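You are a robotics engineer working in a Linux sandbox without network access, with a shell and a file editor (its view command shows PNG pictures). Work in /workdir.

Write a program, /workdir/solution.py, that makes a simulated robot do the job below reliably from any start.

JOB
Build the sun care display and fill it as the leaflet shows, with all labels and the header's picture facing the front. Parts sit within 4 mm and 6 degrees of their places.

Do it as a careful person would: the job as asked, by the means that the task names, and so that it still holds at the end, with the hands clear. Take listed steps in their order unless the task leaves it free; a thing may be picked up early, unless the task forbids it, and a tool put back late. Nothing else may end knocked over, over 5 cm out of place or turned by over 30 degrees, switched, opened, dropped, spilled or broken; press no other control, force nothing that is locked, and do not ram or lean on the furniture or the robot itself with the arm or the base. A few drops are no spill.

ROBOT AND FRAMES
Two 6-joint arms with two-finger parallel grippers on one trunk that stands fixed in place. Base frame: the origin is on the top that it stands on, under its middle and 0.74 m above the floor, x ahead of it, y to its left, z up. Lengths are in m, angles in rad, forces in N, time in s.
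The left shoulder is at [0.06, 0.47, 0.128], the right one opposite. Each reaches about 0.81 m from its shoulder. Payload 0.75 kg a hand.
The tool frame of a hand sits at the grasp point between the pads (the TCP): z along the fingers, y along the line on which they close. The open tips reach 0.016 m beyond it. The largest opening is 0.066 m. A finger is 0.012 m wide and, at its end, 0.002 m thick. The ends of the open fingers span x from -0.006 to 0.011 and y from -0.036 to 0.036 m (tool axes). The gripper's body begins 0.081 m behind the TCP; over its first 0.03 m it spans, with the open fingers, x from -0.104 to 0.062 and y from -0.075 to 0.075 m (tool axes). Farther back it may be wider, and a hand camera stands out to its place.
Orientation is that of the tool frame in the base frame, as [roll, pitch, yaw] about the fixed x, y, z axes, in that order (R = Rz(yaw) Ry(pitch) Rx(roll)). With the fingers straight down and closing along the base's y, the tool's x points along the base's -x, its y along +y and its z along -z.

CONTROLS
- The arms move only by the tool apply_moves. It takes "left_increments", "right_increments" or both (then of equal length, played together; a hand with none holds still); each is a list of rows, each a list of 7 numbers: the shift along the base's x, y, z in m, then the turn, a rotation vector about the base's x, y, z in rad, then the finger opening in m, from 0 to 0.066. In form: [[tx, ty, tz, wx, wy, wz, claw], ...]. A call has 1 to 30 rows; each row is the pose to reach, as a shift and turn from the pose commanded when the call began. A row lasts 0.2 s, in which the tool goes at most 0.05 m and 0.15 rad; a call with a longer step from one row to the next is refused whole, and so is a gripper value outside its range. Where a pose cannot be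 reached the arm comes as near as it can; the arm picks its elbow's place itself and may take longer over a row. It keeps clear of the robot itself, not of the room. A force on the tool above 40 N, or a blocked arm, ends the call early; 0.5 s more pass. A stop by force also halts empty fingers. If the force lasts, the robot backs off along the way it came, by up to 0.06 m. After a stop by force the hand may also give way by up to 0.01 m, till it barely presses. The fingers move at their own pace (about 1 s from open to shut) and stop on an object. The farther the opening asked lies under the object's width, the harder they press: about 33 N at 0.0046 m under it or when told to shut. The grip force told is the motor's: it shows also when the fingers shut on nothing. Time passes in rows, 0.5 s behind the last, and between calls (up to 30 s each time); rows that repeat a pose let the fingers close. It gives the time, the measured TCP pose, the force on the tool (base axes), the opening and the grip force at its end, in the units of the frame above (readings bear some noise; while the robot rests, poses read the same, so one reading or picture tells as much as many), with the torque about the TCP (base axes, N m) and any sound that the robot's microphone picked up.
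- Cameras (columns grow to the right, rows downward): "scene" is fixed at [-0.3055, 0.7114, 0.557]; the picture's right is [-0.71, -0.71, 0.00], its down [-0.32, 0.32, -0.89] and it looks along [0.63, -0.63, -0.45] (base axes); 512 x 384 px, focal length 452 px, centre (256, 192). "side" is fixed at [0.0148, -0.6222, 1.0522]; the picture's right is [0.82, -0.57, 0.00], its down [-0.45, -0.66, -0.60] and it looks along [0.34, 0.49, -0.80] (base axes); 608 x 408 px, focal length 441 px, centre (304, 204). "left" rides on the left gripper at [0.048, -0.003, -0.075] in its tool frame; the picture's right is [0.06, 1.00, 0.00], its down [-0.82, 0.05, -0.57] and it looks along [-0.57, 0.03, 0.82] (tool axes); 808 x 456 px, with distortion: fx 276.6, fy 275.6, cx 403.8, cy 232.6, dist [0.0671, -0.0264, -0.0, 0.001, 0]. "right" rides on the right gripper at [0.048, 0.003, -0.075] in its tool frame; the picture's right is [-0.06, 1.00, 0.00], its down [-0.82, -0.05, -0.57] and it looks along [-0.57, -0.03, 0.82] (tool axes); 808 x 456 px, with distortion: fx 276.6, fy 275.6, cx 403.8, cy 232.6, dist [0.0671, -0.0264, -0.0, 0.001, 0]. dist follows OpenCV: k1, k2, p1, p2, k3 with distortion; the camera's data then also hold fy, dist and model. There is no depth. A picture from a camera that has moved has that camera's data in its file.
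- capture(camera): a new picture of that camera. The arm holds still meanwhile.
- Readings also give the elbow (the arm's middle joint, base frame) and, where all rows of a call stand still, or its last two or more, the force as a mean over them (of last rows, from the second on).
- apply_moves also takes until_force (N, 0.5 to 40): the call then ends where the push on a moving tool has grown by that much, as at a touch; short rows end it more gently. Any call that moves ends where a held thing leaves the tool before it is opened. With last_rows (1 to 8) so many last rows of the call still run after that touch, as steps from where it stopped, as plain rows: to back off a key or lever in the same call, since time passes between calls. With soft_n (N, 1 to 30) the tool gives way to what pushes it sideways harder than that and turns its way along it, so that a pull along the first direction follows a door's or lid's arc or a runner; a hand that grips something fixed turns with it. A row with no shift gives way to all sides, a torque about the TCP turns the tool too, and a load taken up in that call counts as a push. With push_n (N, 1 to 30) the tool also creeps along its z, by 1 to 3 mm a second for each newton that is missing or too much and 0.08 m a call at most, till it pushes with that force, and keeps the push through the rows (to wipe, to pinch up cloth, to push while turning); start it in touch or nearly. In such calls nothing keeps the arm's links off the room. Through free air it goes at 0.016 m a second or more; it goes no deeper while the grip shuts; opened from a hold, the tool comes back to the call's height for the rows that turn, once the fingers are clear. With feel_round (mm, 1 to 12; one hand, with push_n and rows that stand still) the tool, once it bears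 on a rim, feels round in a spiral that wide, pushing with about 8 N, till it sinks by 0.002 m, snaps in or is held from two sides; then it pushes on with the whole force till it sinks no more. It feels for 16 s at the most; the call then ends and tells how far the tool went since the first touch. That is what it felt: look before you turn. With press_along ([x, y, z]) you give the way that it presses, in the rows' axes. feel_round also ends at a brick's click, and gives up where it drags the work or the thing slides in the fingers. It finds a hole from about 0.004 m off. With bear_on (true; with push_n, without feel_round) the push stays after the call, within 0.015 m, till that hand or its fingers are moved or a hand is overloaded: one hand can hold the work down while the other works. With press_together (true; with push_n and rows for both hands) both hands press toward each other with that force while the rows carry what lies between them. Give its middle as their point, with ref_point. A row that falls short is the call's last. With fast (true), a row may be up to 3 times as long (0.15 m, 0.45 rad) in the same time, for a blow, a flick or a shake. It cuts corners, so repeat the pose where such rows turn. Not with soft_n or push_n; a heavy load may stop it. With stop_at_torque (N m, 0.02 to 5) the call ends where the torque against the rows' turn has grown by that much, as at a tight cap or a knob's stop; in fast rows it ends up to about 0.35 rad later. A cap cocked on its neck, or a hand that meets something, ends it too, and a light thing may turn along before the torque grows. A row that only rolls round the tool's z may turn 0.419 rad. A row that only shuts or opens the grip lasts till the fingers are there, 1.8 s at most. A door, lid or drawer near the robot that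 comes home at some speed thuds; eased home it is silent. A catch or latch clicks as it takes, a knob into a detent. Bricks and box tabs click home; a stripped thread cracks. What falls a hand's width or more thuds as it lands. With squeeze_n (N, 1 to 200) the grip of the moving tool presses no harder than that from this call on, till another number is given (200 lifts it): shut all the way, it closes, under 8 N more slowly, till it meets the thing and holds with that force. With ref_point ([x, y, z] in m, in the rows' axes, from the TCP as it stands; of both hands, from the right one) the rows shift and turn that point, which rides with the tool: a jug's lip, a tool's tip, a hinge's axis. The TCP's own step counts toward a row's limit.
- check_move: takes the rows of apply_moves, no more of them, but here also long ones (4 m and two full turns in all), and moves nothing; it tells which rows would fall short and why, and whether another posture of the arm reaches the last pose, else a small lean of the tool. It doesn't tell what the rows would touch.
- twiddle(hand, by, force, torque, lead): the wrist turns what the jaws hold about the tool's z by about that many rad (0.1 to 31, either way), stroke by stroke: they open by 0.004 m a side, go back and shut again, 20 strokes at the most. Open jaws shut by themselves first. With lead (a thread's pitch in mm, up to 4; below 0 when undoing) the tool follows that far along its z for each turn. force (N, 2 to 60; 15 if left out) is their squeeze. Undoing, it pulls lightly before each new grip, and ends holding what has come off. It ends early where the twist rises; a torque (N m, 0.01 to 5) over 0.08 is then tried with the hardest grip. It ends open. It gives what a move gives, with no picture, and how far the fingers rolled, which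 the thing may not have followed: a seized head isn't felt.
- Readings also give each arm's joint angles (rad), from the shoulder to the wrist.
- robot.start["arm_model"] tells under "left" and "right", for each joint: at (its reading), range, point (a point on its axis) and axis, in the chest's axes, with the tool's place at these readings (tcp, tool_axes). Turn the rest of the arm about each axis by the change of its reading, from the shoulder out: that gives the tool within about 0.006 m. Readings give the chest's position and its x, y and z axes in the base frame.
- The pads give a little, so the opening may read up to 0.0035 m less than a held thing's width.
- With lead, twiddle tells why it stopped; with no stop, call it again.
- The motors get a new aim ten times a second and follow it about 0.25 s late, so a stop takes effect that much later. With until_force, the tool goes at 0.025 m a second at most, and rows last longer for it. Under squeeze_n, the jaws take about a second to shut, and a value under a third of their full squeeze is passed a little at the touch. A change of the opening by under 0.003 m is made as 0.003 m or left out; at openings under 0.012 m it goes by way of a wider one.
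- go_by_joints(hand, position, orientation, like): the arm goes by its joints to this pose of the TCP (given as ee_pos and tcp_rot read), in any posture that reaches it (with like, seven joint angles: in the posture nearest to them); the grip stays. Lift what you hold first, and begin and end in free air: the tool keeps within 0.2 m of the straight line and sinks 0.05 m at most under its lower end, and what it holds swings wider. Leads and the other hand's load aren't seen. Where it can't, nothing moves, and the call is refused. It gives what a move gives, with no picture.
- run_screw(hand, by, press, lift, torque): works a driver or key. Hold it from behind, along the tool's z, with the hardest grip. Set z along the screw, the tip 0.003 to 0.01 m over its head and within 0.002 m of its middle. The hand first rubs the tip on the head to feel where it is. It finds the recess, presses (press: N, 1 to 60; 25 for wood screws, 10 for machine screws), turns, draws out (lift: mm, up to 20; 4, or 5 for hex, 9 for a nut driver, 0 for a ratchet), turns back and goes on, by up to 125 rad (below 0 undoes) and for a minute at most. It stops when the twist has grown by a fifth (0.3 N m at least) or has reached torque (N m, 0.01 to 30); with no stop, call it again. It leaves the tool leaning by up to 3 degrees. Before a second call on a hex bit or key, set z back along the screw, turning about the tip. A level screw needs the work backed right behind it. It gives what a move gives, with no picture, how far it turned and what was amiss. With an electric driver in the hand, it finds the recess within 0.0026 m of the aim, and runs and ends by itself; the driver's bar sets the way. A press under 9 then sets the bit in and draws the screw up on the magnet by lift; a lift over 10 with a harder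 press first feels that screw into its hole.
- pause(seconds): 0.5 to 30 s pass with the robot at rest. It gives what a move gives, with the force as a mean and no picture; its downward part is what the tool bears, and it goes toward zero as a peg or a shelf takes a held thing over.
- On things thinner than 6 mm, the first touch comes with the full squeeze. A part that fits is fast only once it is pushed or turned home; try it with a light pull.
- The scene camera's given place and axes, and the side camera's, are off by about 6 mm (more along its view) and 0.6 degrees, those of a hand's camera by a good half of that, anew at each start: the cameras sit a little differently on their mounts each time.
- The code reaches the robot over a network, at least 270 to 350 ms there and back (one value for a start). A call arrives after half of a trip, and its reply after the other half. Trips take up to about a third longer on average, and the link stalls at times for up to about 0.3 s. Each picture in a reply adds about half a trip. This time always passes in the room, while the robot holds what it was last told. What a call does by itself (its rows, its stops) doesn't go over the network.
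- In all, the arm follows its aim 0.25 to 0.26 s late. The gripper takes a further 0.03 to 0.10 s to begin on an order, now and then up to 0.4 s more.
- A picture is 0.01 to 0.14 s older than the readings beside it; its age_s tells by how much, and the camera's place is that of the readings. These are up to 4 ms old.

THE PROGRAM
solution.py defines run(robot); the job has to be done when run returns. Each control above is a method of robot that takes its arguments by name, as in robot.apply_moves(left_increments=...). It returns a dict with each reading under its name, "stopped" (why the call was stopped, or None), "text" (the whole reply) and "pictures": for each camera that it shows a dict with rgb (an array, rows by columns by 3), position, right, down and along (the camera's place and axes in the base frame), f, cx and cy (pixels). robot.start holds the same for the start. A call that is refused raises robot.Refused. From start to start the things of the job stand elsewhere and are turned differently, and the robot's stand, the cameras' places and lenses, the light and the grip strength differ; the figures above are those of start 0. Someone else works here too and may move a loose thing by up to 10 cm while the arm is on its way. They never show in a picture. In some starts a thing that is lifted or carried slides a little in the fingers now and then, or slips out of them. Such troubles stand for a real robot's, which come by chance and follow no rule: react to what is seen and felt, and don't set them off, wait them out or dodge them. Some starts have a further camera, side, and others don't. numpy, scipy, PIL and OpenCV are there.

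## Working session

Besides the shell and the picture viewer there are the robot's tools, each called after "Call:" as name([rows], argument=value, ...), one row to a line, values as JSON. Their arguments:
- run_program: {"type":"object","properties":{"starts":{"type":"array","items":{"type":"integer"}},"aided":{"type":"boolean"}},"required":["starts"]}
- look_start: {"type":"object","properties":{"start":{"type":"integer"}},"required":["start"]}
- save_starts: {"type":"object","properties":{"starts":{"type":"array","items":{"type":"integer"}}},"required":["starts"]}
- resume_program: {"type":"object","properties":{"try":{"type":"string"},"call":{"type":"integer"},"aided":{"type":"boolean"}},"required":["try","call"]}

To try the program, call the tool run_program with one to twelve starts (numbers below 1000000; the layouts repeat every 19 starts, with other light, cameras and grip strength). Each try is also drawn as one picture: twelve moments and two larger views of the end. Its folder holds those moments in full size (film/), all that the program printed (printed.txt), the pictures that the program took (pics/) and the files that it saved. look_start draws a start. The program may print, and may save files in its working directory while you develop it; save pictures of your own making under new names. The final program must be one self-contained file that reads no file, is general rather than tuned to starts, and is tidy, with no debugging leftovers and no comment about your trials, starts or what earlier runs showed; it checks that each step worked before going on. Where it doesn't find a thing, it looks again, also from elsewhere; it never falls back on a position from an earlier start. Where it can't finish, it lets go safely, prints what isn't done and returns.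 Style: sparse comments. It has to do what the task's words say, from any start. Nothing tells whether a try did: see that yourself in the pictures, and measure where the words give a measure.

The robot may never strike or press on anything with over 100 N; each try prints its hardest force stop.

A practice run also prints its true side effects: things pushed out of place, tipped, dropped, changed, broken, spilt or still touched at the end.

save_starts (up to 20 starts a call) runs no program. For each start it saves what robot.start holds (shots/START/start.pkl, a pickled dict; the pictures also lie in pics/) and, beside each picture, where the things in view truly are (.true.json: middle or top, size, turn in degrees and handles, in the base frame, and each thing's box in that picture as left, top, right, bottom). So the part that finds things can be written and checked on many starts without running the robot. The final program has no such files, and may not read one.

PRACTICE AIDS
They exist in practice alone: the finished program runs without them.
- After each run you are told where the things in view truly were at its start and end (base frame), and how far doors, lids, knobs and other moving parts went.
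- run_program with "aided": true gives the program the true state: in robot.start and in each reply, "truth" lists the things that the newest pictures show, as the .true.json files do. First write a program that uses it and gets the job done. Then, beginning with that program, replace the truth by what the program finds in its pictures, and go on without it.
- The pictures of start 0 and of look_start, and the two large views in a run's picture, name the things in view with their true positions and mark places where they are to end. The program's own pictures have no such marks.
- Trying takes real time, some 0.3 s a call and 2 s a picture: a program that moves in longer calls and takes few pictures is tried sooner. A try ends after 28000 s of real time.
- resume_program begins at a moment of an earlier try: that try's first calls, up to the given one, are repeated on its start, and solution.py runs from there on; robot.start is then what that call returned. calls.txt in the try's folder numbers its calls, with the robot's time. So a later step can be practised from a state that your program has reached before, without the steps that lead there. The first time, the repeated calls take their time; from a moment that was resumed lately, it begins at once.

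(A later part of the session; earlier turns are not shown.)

```bash
cd /workdir && ls && wc -l src/*.py dev/*.py && cat tmp/cfg.json && cat build.sh
```

```text
build.sh
dev
pics
runs
shots
solution.py
src
start0
tmp
   115 src/a_base.py
   117 src/b_shape.py
   233 src/c_see.py
   163 src/d_parts.py
   115 src/e_belief.py
   217 src/f_arm.py
   122 src/g_room.py
   329 src/h_eyes.py
   398 src/i_job.py
    67 dev/collect.py
    58 dev/dry.py
    19 dev/fake.py
    59 dev/fit0.py
    31 dev/g0.py
    22 dev/joints.py
    33 dev/kin.py
    50 dev/lib.py
    20 dev/off.py
     9 dev/ov.py
    30 dev/probe.py
    55 dev/shapefit.py
     5 dev/shapes0.py
   130 dev/tail.py
    29 dev/x0.py
  2426 total
{"upto":5}
#!/bin/sh
cd /workdir; cat src/*.py "$@" > solution.py
```

```bash
cd /workdir && cat src/a_base.py src/b_shape.py src/c_see.py
```

```text
"""Builds the sun care display and fills it, steering both arms by their hand cameras."""
import base64
import zlib

import cv2
import numpy as np
from scipy.spatial import ConvexHull
from scipy.spatial.transform import Rotation

UP = np.array([0.0, 0.0, 1.0])
DEG = np.pi / 180
MM = 0.001
UNITS = np.repeat([MM, DEG], 3)


class Trouble(Exception):
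    """A step did not work out."""


# ---------------------------------------------------------------- poses

def rx(a):
    c, s = np.cos(a), np.sin(a)
    return np.array([[1, 0, 0], [0, c, -s], [0, s, c]])


def ry(a):
    c, s = np.cos(a), np.sin(a)
    return np.array([[c, 0, s], [0, 1, 0], [-s, 0, c]])


def rz(a):
    c, s = np.cos(a), np.sin(a)
    return np.array([[c, -s, 0], [s, c, 0], [0, 0, 1]])


def turn(vector):
    return cv2.Rodrigues(np.array(vector, float))[0]


def turn_of(R):
    return Rotation.from_matrix(R[:3, :3]).as_rotvec()


def pose(p=(0, 0, 0), R=None):
    T = np.eye(4)
    T[:3, 3] = p
    if R is not None:
        T[:3, :3] = R
    return T


def inv(T):
    return pose(-T[:3, 3] @ T[:3, :3], T[:3, :3].T)


def apply(T, points):
    return np.asarray(points) @ T[:3, :3].T + T[:3, 3]


def nudge(x):
    """The pose of a small shift x[:3] and turn x[3:]."""
    return pose(x[:3], turn(x[3:]))


def offset(A, B):
    """The x for which A @ nudge(x) is B."""
    D = inv(A) @ B
    return np.r_[D[:3, 3], turn_of(D)]


def shifted(T, by):
    return pose(T[:3, 3] + by, T[:3, :3])


def between(A, B, share):
    return A @ nudge(offset(A, B) * share)


def adjoint(T):
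    """Carries a nudge of the frame T over to the frame in which T is given."""
    R, p = T[:3, :3], T[:3, 3]
    return np.block([[R, np.cross(p, R.T).T], [np.zeros((3, 3)), R]])


def spread(shift, angle):
    """A covariance of nudges from deviations in mm and degrees."""
    return np.diag(np.r_[np.broadcast_to(shift, 3) * MM, np.broadcast_to(angle, 3) * DEG] ** 2)


def unit(v):
    return v / np.maximum(np.linalg.norm(v, axis=-1, keepdims=True), 1e-12)


def wrap(a):
    return (a + np.pi) % (2 * np.pi) - np.pi


def yaw_of(T):
    return np.arctan2(T[1, 0] - T[0, 1], T[0, 0] + T[1, 1])


def lean_of(T):
    return np.arccos(np.clip(T[2, 2], -1, 1))


def upright(T, z=None):
    return pose([T[0, 3], T[1, 3], T[2, 3] if z is None else z], rz(yaw_of(T)))


def pointing(heading, lean=0.0, flip=False):
    """Tool axes with the fingers leaning from straight down toward a heading."""
    return rz(heading) @ ry(np.pi - lean) @ rz(np.pi * flip)


# ---------------------------------------------------------------- shapes

class Solid:
    """A convex body."""

    def __init__(self, corners):
        self.corners = np.array(corners, float)
        self.planes = np.unique(np.round(ConvexHull(self.corners).equations, 6), axis=0)
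        self.middle = (self.corners.min(0) + self.corners.max(0)) / 2
        self.radius = np.linalg.norm(self.corners - self.middle, axis=1).max()

    def distance(self, points):
        return (points @ self.planes[:, :3].T + self.planes[:, 3]).max(-1)

    def hides(self, eye, points, grow=0.0):
        at_eye = self.planes[:, :3] @ eye + self.planes[:, 3] - grow
        slope = (points - eye) @ self.planes[:, :3].T
        slope[np.abs(slope) < 1e-12] = 1e-12
        t = -at_eye / slope
        enter = np.where(slope < 0, t, 0).max(1)
        leave = np.where(slope > 0, t, 1).min(1)
        return np.maximum(enter, 0) < np.minimum(leave, 1)


def lattice(xs, ys, zs):
    return np.array([[x, y, z] for x in xs for y in ys for z in zs], float)


def thinned(points, cell):
    return points[np.unique(np.round(points / cell), axis=0, return_index=True)[1]]


def rectangle(x0, x1, y0, y1, z):
    return np.array([[x0, y0, z], [x1, y0, z], [x1, y1, z], [x0, y1, z]], float)


def mirrored(half):
    return half + [(-x, z) for x, z in half[::-1]]


def ellipse(a, b, z, x=0.0, y=0.0, n=40):
    t = np.arange(n) * 2 * np.pi / n
    return np.c_[x + a * np.cos(t), y + b * np.sin(t), np.full(n, z)]


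class Shape:
    """Points on a thing's edges with the two faces that meet there, and the bodies that fill it.

    Lengths are given in mm. The origin is under the middle, and -y is the front.
    """

    def __init__(self, step=3.0):
        self.step, self.rows, self.solids = step, [], []

    def edge(self, a, b, face, other, marked, dark=(0, 0, 0)):
        n = max(1, round(np.linalg.norm(b - a) / self.step))
        for share in (np.arange(n) + 0.5) / n:
            self.rows.append(np.r_[(a + (b - a) * share) * MM, unit(b - a), face, other, dark, marked])

    def skin(self, rings, marked=None):
        """The surface through rings that run counterclockwise about the way from the first to the last."""
        rings = np.array(rings, float)
        ahead = np.roll(rings, -1, axis=1)
        faces = unit(np.cross(ahead[1:] - rings[:-1], rings[1:] - ahead[:-1]))
        way = np.broadcast_to(unit(rings[-1].mean(0) - rings[0].mean(0)), faces[:1].shape)
        stack = np.concatenate([-way, faces, way])
        for i, j in np.ndindex(rings.shape[:2]):
            sharp = stack[i, j] @ stack[i + 1, j] < 0.85
            self.edge(rings[i, j], ahead[i, j], stack[i, j], stack[i + 1, j], sharp if marked is None else i in marked)
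            if i + 1 < len(rings):
                self.edge(rings[i, j], rings[i + 1, j], faces[i, j], faces[i, j - 1], faces[i, j] @ faces[i, j - 1] < 0.85)
        return self

    def fill(self, *rings):
        self.solids.append(Solid(np.vstack([r[::1 + len(r) // 21] for r in rings]) * MM))
        return self

    def box(self, x, y, z0, z1):
        rings = [rectangle(-x / 2, x / 2, -y / 2, y / 2, z) for z in (z0, z1)]
        return self.skin(rings).fill(*rings)

    def lathe(self, sections, marked=()):
        """A body of convex sections, each a list of (half width, half depth, height)."""
        self.skin([ellipse(*ring) for i, section in enumerate(sections) for ring in section[i > 0:]], marked)
        for section in sections:
            self.fill(*(ellipse(*ring) for ring in section))
        return self

    def plate(self, outline, y0, y1):
        """A flat piece whose outline (x, z) runs counterclockwise as seen from the front."""
        return self.skin([[(x, y, z) for x, z in outline] for y in (y1, y0)])

    def hole(self, ring):
        for a, b in zip(ring, np.roll(ring, -1, axis=0)):
            self.edge(a, b, UP, UP, True, np.cross(UP, unit(b - a)))
        return self

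    def done(self):
        rows = np.array(self.rows)
        self.points, self.along, self.face, self.other, self.dark = np.split(rows[:, :15], 5, axis=1)
        self.marked = rows[:, 15] > 0
        self.corners = np.vstack([s.corners for s in self.solids] or [self.points])
        self.low, self.high = self.corners.min(0), self.corners.max(0)
        self.middle = (self.low + self.high) / 2
        return self

    def distance(self, points):
        return np.min([solid.distance(points) for solid in self.solids], axis=0)

    def outline(self, eye):
        """Which points lie on an edge that shows toward an eye, and which of them on the silhouette."""
        sight = unit(eye - self.points)
        a, b = (self.face * sight).sum(1), (self.other * sight).sum(1)
        rim = (a > 0) != (b > 0)
        return rim | (self.marked & (np.minimum(a, b) > 0.1)), rim


# ---------------------------------------------------------------- pictures

MOUNT = {hand: pose([0.048, -0.003 * side, -0.075], rz((90 - 3.4 * side) * DEG) @ rx(-35.1 * DEG))
         for hand, side in (("left", 1), ("right", -1))}

# hue, its tolerance, least and most saturation
COLOURS = {"yellow": (44, 7, 0.5, 1), "orange": (20, 10, 0.48, 1), "blue": (215, 11, 0.38, 1), "green": (121, 28, 0.22, 1),
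           "teal": (192, 11, 0.4, 1), "sky": (196, 14, 0.2, 1), "lilac": (266, 22, 0.15, 1), "pink": (337, 16, 0.28, 0.68),
           "cream": (43, 11, 0.15, 0.48), "wood": (30, 8, 0.3, 0.68), "gold": (35, 15, 0.62, 1),
           "magenta": (335, 16, 0.7, 1), "pale": (0, 180, 0, 0.27), "strong": (0, 180, 0.36, 1)}


def look_alike(a, b):
    return abs(COLOURS[a][0] - COLOURS[b][0]) < COLOURS[a][1] + COLOURS[b][1]


class View:
    """A hand camera's picture. Poses given to its methods are in the camera's frame."""

    def __init__(self, picture, lens=np.zeros(3)):
        self.rgb = np.ascontiguousarray(picture["rgb"][..., :3])
        self.light = cv2.GaussianBlur(np.uint16((np.arange(256) / 255) ** 2.1 * 255 * 256)[self.rgb], (0, 0), 0.6)
        self.focal = np.array([picture["f"], picture.get("fy", picture["f"])]) * (1 + lens[0])
        self.centre = np.array([picture["cx"], picture["cy"]]) + lens[1:3]
        self.bend = np.array(picture.get("dist", np.zeros(5)), float)
        self.size = np.array(self.rgb.shape[1::-1])
        self.free = np.ones(self.rgb.shape[:2], np.uint8)
        self.ridges, self.paints, self.bare = None, None, self.free

    def smooth(self):
        return cv2.GaussianBlur(self.rgb.astype(np.float32), (0, 0), 0.6)

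    def paint_map(self):
        """For each pixel two bits per colour, clear and faint, with the table taken as white."""
        if self.paints is None:
            image = self.smooth()
            pixels = image[::4, ::4][self.free[::4, ::4] > 0]
            pale = pixels[pixels.min(1) > 0.7 * pixels.max(1)]
            white = np.median(pale[pale.sum(1) >= np.median(pale.sum(1))], axis=0) if len(pale) else 200
            h, s, v = cv2.split(cv2.cvtColor(image / np.float32(white), cv2.COLOR_RGB2HSV))
            self.paints = np.zeros(h.shape, np.uint32)
            for k, (hue, width, least, most) in enumerate(COLOURS.values()):
                off = 180 - np.abs(np.abs(h - hue) - 180)
                clear = (off <= width) & (s >= least) & (s <= most) & (v > 0.2)
                faint = (off <= width + 4) & (s >= 0.45 * least) & (s <= most + 0.1) & (v > 0.1)
                self.paints |= (clear + 2 * faint.astype(np.uint32)) << 2 * k
        return self.paints

    def cover(self, clouds):
        """Leaves the outlines of these points out of the search for colours."""
        self.bare = self.free.copy() if clouds else self.free
        for points in clouds:
            if points[:, 2].min() > 0.02:
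                hull = cv2.convexHull(np.clip(self.project(points), -5000, 5000).astype(np.int32))
                cv2.fillConvexPoly(self.bare, hull, 0)
                cv2.polylines(self.bare, [hull], True, 0, 9)

    def coloured(self, colour, points, faintly=False):
        """Which points show at all, and which of them in a colour."""
        pixels = self.project(points) + 0.5
        x, y = (np.clip(pixels[..., k], 0, self.size[k] - 1) for k in (0, 1))
        shown = (x == pixels[..., 0]) & (y == pixels[..., 1]) & (points[..., 2] > 0.03)
        spot = y.astype(int), x.astype(int)
        shown &= self.bare[spot] > 0
        return shown, shown & (self.paint_map()[spot] >> 2 * list(COLOURS).index(colour) + faintly & 1 > 0)

    def project(self, points):
        n = points[..., :2] / np.maximum(points[..., 2:], 1e-3)
        x, y = n[..., 0], n[..., 1]
        r = np.minimum(x * x + y * y, 3.2)
        k1, k2, p1, p2 = self.bend[:4]
        g = 1 + k1 * r + k2 * r * r
        bent = np.stack([x * g + 2 * p1 * x * y + p2 * (r + 2 * x * x), y * g + p1 * (r + 2 * y * y) + 2 * p2 * x * y], -1)
        return bent * self.focal + self.centre

    def sample(self, pixels, image):
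        grid = pixels.reshape(-1, pixels.shape[-2], 2).astype(np.float32)
        out = cv2.remap(image, grid, None, cv2.INTER_LINEAR, borderMode=cv2.BORDER_REPLICATE)
        return out.reshape(pixels.shape[:-1] + out.shape[2:])

    def sees(self, points, blockers=(), grow=0.0):
        """Which points lie in the picture, hidden neither by the fingers nor by blockers (pose, solids)."""
        pixels = self.project(points)
        ok = (points[:, 2] > 0.02) & (pixels > 3).all(1) & (pixels < self.size - 4).all(1)
        spot = pixels[ok].astype(int)
        ok[ok] = self.free[spot[:, 1], spot[:, 0]] > 0
        for X, solids in blockers:
            back = inv(X)
            for solid in solids:
                middle = apply(X, solid.middle)
                near = np.flatnonzero(ok)
                near = near[np.linalg.norm(np.cross(unit(points[near]), middle), axis=1) < solid.radius + abs(grow)]
                if len(near):
                    ok[near] = ~solid.hides(back[:3, 3], apply(back, points[near]), grow)
        return ok

    def trace(self, shape, X, blockers=()):
        """The shape's visible edge points: index, pixel, normal, sign of the change in brightness along it."""
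        index = np.flatnonzero(shape.outline(inv(X)[:3, 3])[0])
        points = apply(X, shape.points[index])
        ok = self.sees(points, [(X, shape.solids)], -0.5 * MM)
        ok[ok] = self.sees(points[ok], blockers, 0.8 * MM)
        index, points = index[ok], points[ok]
        pixels = self.project(points)
        run = self.project(points + 1e-4 * shape.along[index] @ X[:3, :3].T) - pixels
        ok = np.linalg.norm(run, axis=1) > 0.25e-4 * self.focal[0] / points[:, 2]
        normals = unit(run[:, ::-1] * [-1, 1])
        inward = self.project(points + 1e-4 * shape.dark[index] @ X[:3, :3].T) - pixels
        sign = -np.sign(np.round((inward * normals).sum(1), 9))
        return index[ok], pixels[ok], normals[ok], sign[ok]

    def edges(self, pixels, normals, sign, reach):
        """For each point, how far along its normal the likeliest edge lies, and how strong that is."""
        steps = np.arange(-np.ceil(reach) - 1.5, np.ceil(reach) + 1.6, 0.5)
        grid = pixels[:, None] + steps[:, None] * normals[:, None]
        side = normals[:, None, ::-1] * [-1, 1]
        colours = sum(self.sample(grid + k * side, self.light) / 256 for k in (-1, 0, 1)) / 3
        change = colours[:, 2:] - colours[:, :-2]
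        strength = np.linalg.norm(change, axis=2) * 40 / (colours.mean((1, 2))[:, None] + 12) ** 0.9
        strength[change.sum(2) * sign[:, None] < 0] = 0
        a, b, c = strength[:, :-2], strength[:, 1:-1], strength[:, 2:]
        where = steps[2:-2]
        score = np.where((b >= a) & (b > c), np.minimum(b, 25) * np.exp(-(where / reach) ** 2), 0)
        score *= self.sample(grid[:, 2:-2], self.free)
        pick = np.arange(len(pixels)), score.argmax(1)
        a, b, c = a[pick], b[pick], c[pick]
        return where[pick[1]] + 0.25 * np.clip((a - c) / np.minimum(a - 2 * b + c, -1e-6), -1, 1), b * (score[pick] > 0)

    def slopes(self, points, X, normals):
        """How each point moves along its normal with a nudge of X."""
        c = apply(X, points)
        n = normals * self.focal / c[:, 2:]
        pull = np.c_[n, -(n * c[:, :2]).sum(1) / c[:, 2]] @ X[:3, :3]
        return np.c_[pull, np.cross(points, pull)]

    def refine(self, shape, X, expected, doubt, blockers=(), reaches=(5, 4, 3, 2, 1.5, 1.5)):
        """Pulls the shape onto the picture's edges, starting at X."""
        prior = np.linalg.inv(doubt)
        for reach in reaches:
            index, pixels, normals, sign = self.trace(shape, X, blockers)
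            if len(index) < 12:
                return None
            gap, strength = self.edges(pixels, normals, sign, reach)
            J, away = self.slopes(shape.points[index], X, normals), offset(X, expected)
            trust = np.clip((strength - 2.5) / 8, 0, 1) * min(1.0, 40 / len(index)) / 0.5 ** 2
            x = np.zeros(6)
            for _ in range(4):
                w = trust / (1 + ((gap - J @ x) / (0.35 * reach)) ** 2) ** 2
                x = np.linalg.solve(J.T @ (J * w[:, None]) + prior, J.T @ (w * gap) + prior @ away)
            X = X @ nudge(x)
        left = gap - J @ x
        J = np.c_[J, ((pixels - self.centre) * normals).sum(1), normals]
        hit = (strength > 3.5) & (np.abs(left) < 0.9)
        return Fit(X, J.T @ (J * w[:, None]), J.T @ (w * left), hit, (x - away) @ prior @ (x - away))

    def ridge_maps(self):
        """Edge strength by direction, at half size and widened a little."""
        if self.ridges is None:
            image = self.smooth()
            gx, gy = (cv2.Sobel(image, cv2.CV_32F, *d, scale=1 / 8) for d in ((1, 0), (0, 1)))
            gain = 100 / (image.mean(2) + 60) * self.free
            xx, xy, yy = (cv2.blur((a * b).sum(2), (3, 3)) for a, b in ((gx, gx), (gx, gy), (gy, gy)))
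            maps = []
            for a in np.arange(8) * np.pi / 8:
                across = np.maximum(np.cos(a) ** 2 * xx + np.sin(2 * a) * xy + np.sin(a) ** 2 * yy, 0)
                ridge = np.clip((np.sqrt(across) - 1.5 * np.sqrt(np.maximum(xx + yy - across, 0))) * gain / 8, 0, 1)
                maps.append(cv2.GaussianBlur(cv2.dilate(ridge, np.ones((3, 3))), (0, 0), 1.5)[::2, ::2])
            self.ridges = np.pad(np.uint8(np.array(maps) * 255), ((0, 0), (1, 1), (1, 1)))
        return self.ridges

    def find(self, shape, expected, doubt, blockers=()):
        """The best fit of the shape within the doubt about its expected pose."""
        index, pixels, normals, _ = self.trace(shape, expected, blockers)
        if len(index) < 12:
            return None
        index, pixels, normals = (v[::1 + len(index) // 160] for v in (index, pixels, normals))
        points = shape.points[index]
        J = self.slopes(points, expected, normals)
        root = np.linalg.cholesky(doubt)
        sizes, ways = np.linalg.eigh((J @ root).T @ (J @ root) / len(J))
        starts = [expected]
        if sizes.sum() > 1.5 ** 2:
            maps = self.ridge_maps()
            facing = np.round(np.arctan2(normals[:, 1], normals[:, 0]) * 8 / np.pi).astype(int) % 8
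            flow = np.stack([self.slopes(points, expected, np.eye(2)[k] + 0 * normals) @ root for k in (0, 1)], 1)
            rng = np.random.default_rng(0)
            tries = rng.normal(size=(int(np.clip(40 * np.prod(np.maximum(np.sqrt(sizes) / 2, 1)), 300, 20000)), 6))
            for shrink in (0.3, 0.12, 0):
                spot = np.round((pixels + np.einsum("nij,kj->kni", flow, tries)) / 2).astype(int) + 1
                spot = np.clip(spot, 0, np.array(maps.shape[:0:-1]) - 1)
                score = maps[facing, spot[..., 1], spot[..., 0]].mean(1) / 255 - 0.004 * (tries ** 2).sum(1)
                tries = tries[np.argsort(-score)]
                best = []
                for t in tries[:400]:
                    if len(best) < 12 and all(((t - b) @ ways) ** 2 @ sizes > 3 ** 2 for b in best):
                        best.append(t)
                tries = np.vstack([best, np.repeat(best, 120, 0) + rng.normal(size=(120 * len(best), 6)) * shrink])
            starts += [expected @ nudge(root @ t) for t in best[:4]]
        fits = [self.refine(shape, X, expected, doubt, blockers) for X in starts]
        return max((f for f in fits if f), key=lambda f: f.merit, default=None)


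class Fit:
    """A shape's pose in a camera's frame, with what the picture tells about that pose and the lens."""

    def __init__(self, X, info, pull, hit, surprise):
        self.X, self.info, self.pull, self.surprise = X, info, pull, surprise
        self.count, self.share = int(hit.sum()), float(hit.mean())
        self.merit = self.count / (len(hit) + 20) - 0.002 * surprise


def finger_edges(gap):
    shape = Shape(1.5)
    for s in (-1, 1):
        near, outer, far, root, knee = (np.array([x, s * (gap / 2 / MM + y), z]) for x, y, z in (
            (8.6, 0, 15.8), (8.6, 2.1, 15.8), (-0.9, 0, 15.8), (-19.6, 5.2, -34.7), (17, 19, -24.7)))
        shape.edge(near, far, UP, -UP, True, (0, s, 0))
        shape.edge(far, root, UP, -UP, True, (0, s, 0))
        shape.edge(outer, knee, UP, -UP, True, (-1, 0, 0))
    shape.done().outline = lambda eye: (shape.marked, shape.marked)
    return shape


def mask_fingers(view, mount, gap):
    for s in (-1, 1):
        for piece in ([(8.6, 0, 15.8), (8.6, 2.1, 15.8), (-0.9, 0, 15.8), (-32, 8.6, -68), (20, 25, -40), (0, 40, -62)],
                      [(21.5, 12, -36), (21.5, 40, -36), (21.5, 70, -36), (0, 70, -66), (-20, 12, -66)]):
            corners = (np.array(piece) + [0, gap / 2 / MM, 0]) * [1, s, 1] * MM
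            hull = cv2.convexHull(np.round(view.project(apply(inv(mount), corners))).astype(np.int32))
            cv2.fillConvexPoly(view.free, hull, 0)
            cv2.polylines(view.free, [hull], True, 0, 7)
```

```bash
cd /workdir && cat src/d_parts.py src/e_belief.py
```

```text
# ---------------------------------------------------------------- parts

X_AXIS, Y_AXIS = np.eye(3)[:2]
PAD = np.array([0.003, 0.0, 0.007])
LYING = [rx(a * DEG) for a in (90, -90)]


GRIP = np.dtype([("hold", float, (4, 4)), ("take", float, (4, 4)), ("width", float), ("cost", float)])


def grips(spot, across, width, leans, cost=0.0, skew=0.0):
    """Tool poses in a thing's frame, with the pads on a spot (mm) and leaning from upright about their line.

    With a skew the tool is tipped toward the thing's front while it takes it.
    """
    found = []
    for lean in leans:
        for flip in (1, -1):
            z, y = turn(across * lean * DEG) @ -UP, across * flip
            hold, take = (pose(np.array(spot) * MM, rx(a * DEG) @ np.c_[np.cross(y, z), y, z]) @ pose(-PAD) for a in (0, skew))
            found.append((hold, take, width * MM, cost + (lean / 60) ** 2 + 0.3 * (lean * flip > 0)))
    return found


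def fan(most, step):
    return np.arange(-most, most + 1, step)


def round_grips(z, width, cost=0.0):
    return [g for a in range(0, 180, 15) for g in grips((0, 0, z), rz(a * DEG) @ X_AXIS, width, fan(72, 12), cost)]


class Kind:
    """What is known of a kind of thing.

    paint: points (mm) by colour. turns: in how many turns it looks right, 0 for any.
    patch: points on the front, and a colour that they have there but not on the back.
    """

    def __init__(self, name, shape, paint=None, grips=(), turns=1, lying=(), patch=None, ink=None, squeeze=16, foot=0,
                 tilt=(5, 5), lead=(1.5, 1.5), snug=False):
        self.tilt, self.lead, self.snug = np.array(tilt, float), np.array(lead, float), snug
        self.name, self.shape, self.turns = name, shape.done(), turns
        self.grips, self.patch, self.squeeze = np.array(list(grips), GRIP), patch, squeeze
        self.ink = ink and np.array([list(line) for line in ink], float)
        self.round = turns == 0 or ink is not None
        self.paint = {colour: points * MM for colour, points in (paint or {}).items()}
        self.rests = [pose(UP * foot * MM)] + [pose(UP * -(shape.corners @ R[2]).min(), R) for R in lying]
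        self.sole = shape.corners[shape.corners[:, 2] < shape.low[2] + 0.0004]
        self.hull = thinned(np.vstack([shape.corners, shape.points]), 0.016)
        size = shape.high - shape.low
        rim = 0.025 * (size > 0.15 * size.max())
        cloud = np.random.default_rng(1).uniform(shape.low - rim, shape.high + rim, (3000, 3))
        self.halo = cloud[(np.abs(shape.distance(cloud) - 0.016) < 0.007) & (cloud[:, 2] > 0)][:40]


def plinth_kind():
    shape = Shape(4).box(300, 170, 2, 26)
    shape.step = 2.5
    for x, r in ((0, 18), (62, 18), (-62, 18), (122, 13), (-122, 13)):
        shape.hole(ellipse(r, r, 26, x, -44))
    for x in (-118, 118):
        shape.hole(rectangle(x - 3.5, x + 3.5, 7.5, 48.5, 26))
    shape.hole(rectangle(-111, 111, 67.5, 72.5, 26))
    return Kind("plinth", shape, {"teal": lattice(np.linspace(-140, 140, 7), (-76, -15, 20, 58, 79), [26])})


def support_kind():
    shape = Shape(2).plate(mirrored([(20, 0), (20, 14), (28, 14), (28, 54), (14, 54), (14, 69), (12, 71)]), -2.9, 2.9)
    for half, z0, z1 in ((20, 0, 14), (28, 14, 54), (14, 54, 70)):
        shape.fill(*(rectangle(-half, half, -2.9, 2.9, z) for z in (z0, z1)))
    held = grips((0, 0, 42), X_AXIS, 56, fan(60, 6), 0.3) + grips((0, 0, 46), Y_AXIS, 6, fan(30, 10))
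    return Kind("support", shape, grips=held, turns=2, squeeze=25, tilt=(6, 7), lead=(2.5, 2), snug=True)


def shelf_kind():
    shape = Shape(4).box(269.6, 55.6, 0, 14)
    shape.step = 2.5
    for s in (-1, 1):
        shape.hole(ellipse(18, 18, 14, s * 72)).hole(rectangle(s * 118 - 4, s * 118 + 4, -15, 15, 14))
    shape.hole(rectangle(-31, 31, -13, 13, 14))
    held = [g for x in (0, -30, 30, -60, 60) for g in grips((x, 0, 11), Y_AXIS, 56, fan(42, 7), abs(x) / 40)]
    held += [g for x in (-42.5, 42.5) for g in grips((x, 0, 15), X_AXIS, 23, fan(28, 7), 3)]
    return Kind("shelf", shape, {"cream": lattice((-129, -102, -43, 43, 102, 129), (-21, 0, 21), [14])}, held, 2, squeeze=28, tilt=(0, 0), lead=(3, 1))


def header_kind():
    shape = Shape(4).plate(mirrored([(109.8, 0), (109.8, 205), (13, 205), (13, 191)]), -2, 2)
    for x0, x1, z0, z1 in ((-110, 110, 0, 191), (-110, -13, 191, 205), (13, 110, 191, 205)):
        shape.fill(*(rectangle(x0, x1, -2, 2, z) for z in (z0, z1)))
    held = grips((0, 0, 178), Y_AXIS, 4, fan(42, 7))
    for x in (-28, 28, -60, 60):
        held += [g for skew in (0, 6, 10, 14) for g in grips((x, 0, 190), Y_AXIS, 4, fan(70, 7), abs(x) / 30 + skew / 2, skew)]
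    paint = {"sky": lattice(np.linspace(-98, 98, 6), [-2], (45, 62, 80, 155, 196))}
    return Kind("header", shape, paint, held, squeeze=33, foot=6, tilt=(1.5, 3), lead=(3, 2), snug=True)


def topper_kind():
    arc = [(29.8 * np.cos(a), 23 + 29.8 * np.sin(a)) for a in np.linspace(0, np.pi, 25)]
    outline, shape = [(29.8, 0)] + arc + [(-29.8, 0)], Shape(2)
    for y0, y1 in ((-6, -2.65), (2.65, 6)):
        shape.plate(outline, y0, y1)
    shape.fill(*(np.array([(x, y, z) for x, z in outline]) for y in (-6, 6)))
    paint = {"gold": np.vstack([lattice((-20, 0, 20), [0], (18, 34)), [[0, 0, 46]]])}
    return Kind("topper", shape, paint, grips((0, 0, 39), Y_AXIS, 12, fan(63, 7)), squeeze=25, tilt=(8, 6), lead=(0, -2), snug=True)


def tube_kind(colour):
    rings = [(16, 16, 0), (16, 16, 18), (16.2, 16.1, 19), (16.6, 15.7, 32), (17.9, 14.6, 46), (19.6, 12.1, 62),
             (21.8, 8.4, 80), (23.8, 4.2, 95), (25.1, 1, 105.7), (25.1, 1, 112.2)]
    shape = Shape().lathe([rings[:5], rings[4:7], rings[6:]], (2, 8))
    paint = {colour: np.vstack([lattice((-9, 9), [0], (28, 60)), lattice((-15, 0, 15), [0], (74, 86, 98))])}
    held = grips((0, 0, 98), X_AXIS, 48, fan(60, 10), 0.3) + grips((0, 0, 106), Y_AXIS, 4, fan(50, 10))
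    patch = "pale", lattice((-11, -8, 8, 11), [-12], (38, 43, 48, 53, 58))
    return Kind(colour + " tube", shape, paint, held, lying=LYING, patch=patch)


def bottle_kind(name, paint, ink):
    body, cap = [(15.4, 0), (16.9, 2), (16.9, 62.3), (12, 70.3)], [(12, 70.3), (11.9, 87.3), (10.9, 88.3)]
    shape = Shape().lathe([[(r, r, z) for r, z in section] for section in (body, cap)], [3])
    return Kind(name, shape, paint, round_grips(80, 24), lying=LYING[:1], ink=ink)


def carton_kind():
    held = grips((0, 0, 68), Y_AXIS, 24, fan(60, 10)) + grips((0, 0, 68), X_AXIS, 60, fan(60, 10), 1.5)
    paint = {"lilac": lattice((-22, 0, 22), (-5, 5), (30, 52, 75))}
    patch = "strong", lattice((-15, -9, -3, 3, 9, 15), [-12], (15, 18))
    return Kind("carton", Shape().box(59.7, 23.8, 0, 82.2), paint, held, lying=LYING, patch=patch, squeeze=14)


def balm_kind():
    shape = Shape().lathe([[(r, r, z) for r, z in ((11.2, 0), (11.7, 1), (11.7, 40), (11.9, 42), (11.9, 69.3), (10.9, 70.3))]])
    paint = {"pink": lattice((-4, 4), (-4, 4), (8, 38, 52, 64))}
    return Kind("lip balm", shape, paint, round_grips(59, 24), turns=0, lying=LYING[:1])


def leaflet_kind():
    def sheet(xs, heights, y=0.0):
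        return lattice(xs, [y], heights) @ rx(-30 * DEG).T + 7 * UP

    rings = [sheet((-210, 210), (0, 297), y)[[0, 2, 3, 1]] for y in (2, 0)]
    shape = Shape(6).skin(rings).fill(rings[1], rectangle(-210, 210, 0, 190, 0))
    teal = [sheet(np.linspace(48, 156, 5), (16, 39)), sheet((-185, -165, -145, -50, 50), [206]), sheet((-120, -85), [19])]
    pale = [sheet((-180, -30, 20, 185), (25, 65)), sheet((-105, 0, 105), (140, 230))]
    return Kind("leaflet", shape, {"teal": np.vstack(teal), "pale": np.vstack(pale)})


ALOE = ("00001233322003775223433344322244444321000", "00025676776413554346754456644577665432100",
        "00000000011111122112233333223686310000000", "00000002468655798646787655544576311000000")
AFTER_SUN = ("00001221001478753355310012222221000123321", "00035677533577521477522489755676424896310",
             "00000000000000000000000000000011100000000", "00000135555443577533479854589754579853100")
PLINTH, SUPPORT, SHELF, HEADER, TOPPER = plinth_kind(), support_kind(), shelf_kind(), header_kind(), topper_kind()
CARTON, BALM, LEAFLET = carton_kind(), balm_kind(), leaflet_kind()
TUBES = [tube_kind(colour) for colour in ("yellow", "orange", "blue")]
GREEN = bottle_kind("green bottle", {"green": lattice((-7, 7), (-7, 7), (10, 26, 42, 58))}, ALOE)
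WHITE = bottle_kind("white bottle", {"teal": lattice((-5, 5), (-5, 5), (76, 85)),
                                     "pale": lattice((-7, 7), [0], (10, 24))}, AFTER_SUN)
HOLDER = Kind("part holder", Shape(4).box(244, 80, 0, 22),
              {"wood": lattice(np.linspace(-112, 112, 7), (-33, 33), [20]), "gold": TOPPER.paint["gold"] / MM + [65, 0, 14]})
STAND = Kind("board holder", Shape(4).box(244, 90, 0, 22), turns=2)
BALL = Kind("ball", Shape(8).box(176, 110, 0, 110), {"magenta": lattice((-45, 0, 45), (-20, 20), (40, 75))}, turns=2)


# ---------------------------------------------------------------- what is where

class Belief:
    """A Kalman filter over a tree of frames."""

    def __init__(self):
        self.frames, self.P = [], np.zeros((0, 0))

    def relate(self, base, frame):
        """A frame's pose as seen from another, and how it hangs on the state."""
        T = frame.T
        if base is None:
            return T, adjoint(inv(T)) @ frame.slopes()
        return inv(base.T) @ T, adjoint(inv(T)) @ (frame.slopes() - base.slopes())

    def doubt(self, base, frame):
        H = self.relate(base, frame)[1]
        return H @ self.P @ H.T

    def update(self, H, info, pull, floor=0.0):
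        gain = self.P @ H.T @ np.linalg.inv(np.eye(len(H)) + info @ (H @ self.P @ H.T + floor))
        x = gain @ pull
        self.P -= gain @ info @ H @ self.P
        self.P = (self.P + self.P.T) / 2
        for frame in self.frames:
            frame.correct(x[frame.slot])

    def see(self, arm, frame, fit):
        seen, H = self.relate(arm.camera, frame)
        H = np.vstack([H, np.eye(len(self.P))[arm.lens.slot][:3]])
        self.update(H, fit.info, fit.pull - fit.info[:, :6] @ offset(fit.X, seen), np.pad(spread(0.1, 0.06), (0, 3)))

    def assume(self, base, frame, X, doubt):
        """Takes in that a frame has the pose X as seen from another."""
        seen, H = self.relate(base, frame)
        info = np.linalg.inv(doubt)
        self.update(H, info, info @ offset(seen, X))


class Frame:
    """A pose relative to a parent frame, or to the robot's base if there is none."""

    def __init__(self, belief, parent=None, local=np.eye(4), doubt=spread(0.01, 0.01)):
        self.belief, self.slot = belief, slice(len(belief.P), len(belief.P) + 6)
        belief.frames.append(self)
        belief.P = np.pad(belief.P, (0, 6))
        self.put(parent, local, doubt)

    @property
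    def T(self):
        return self.local if self.parent is None else self.parent.T @ self.local

    def own_slopes(self):
        return adjoint(self.T)

    def slopes(self):
        J, frame = np.zeros((6, len(self.belief.P))), self
        while frame is not None:
            J[:, frame.slot], frame = frame.own_slopes(), frame.parent
        return J

    def correct(self, x):
        self.local = self.local @ nudge(x)

    def put(self, parent, local, doubt):
        """Starts afresh, forgetting what was known of the pose."""
        self.parent, self.local = parent, local
        P = self.belief.P
        P[self.slot], P[:, self.slot] = 0, 0
        P[self.slot, self.slot] = doubt

    def loosen(self, doubt):
        self.belief.P[self.slot, self.slot] += doubt

    def hang_on(self, parent):
        self.local, H = self.belief.relate(parent, self)
        F = np.eye(len(self.belief.P))
        F[self.slot] = H
        self.belief.P, self.parent = F @ self.belief.P @ F.T, parent


class Errors(Frame):
    """Six small unknown numbers."""

    def __init__(self, belief, deviations, parent=None):
        self.x, self.prior = np.zeros(6), np.diag(np.square(deviations))
        super().__init__(belief, parent, None, self.prior)

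    def correct(self, x):
        self.x = self.x + x

    def fade(self, keep):
        self.x = self.x * keep
        self.belief.P[self.slot] *= keep
        self.belief.P[:, self.slot] *= keep
        self.loosen((1 - keep ** 2) * self.prior)


class JointErrors(Errors):
    """How far an arm's joints are from their readings. Its pose is the tool's."""

    def __init__(self, belief, arm, parent, degrees):
        self.arm = arm
        super().__init__(belief, np.array(degrees) * DEG, parent)

    @property
    def T(self):
        return self.arm.tool

    def own_slopes(self):
        T = frames(self.arm.q + np.vstack([np.zeros(6), np.eye(6) * 1e-5]), self.arm.shoulder)[0]
        D = T[1:] @ inv(T[0]) / 1e-5
        return np.array([D[:, 0, 3], D[:, 1, 3], D[:, 2, 3], D[:, 2, 1], D[:, 0, 2], D[:, 1, 0]])
```

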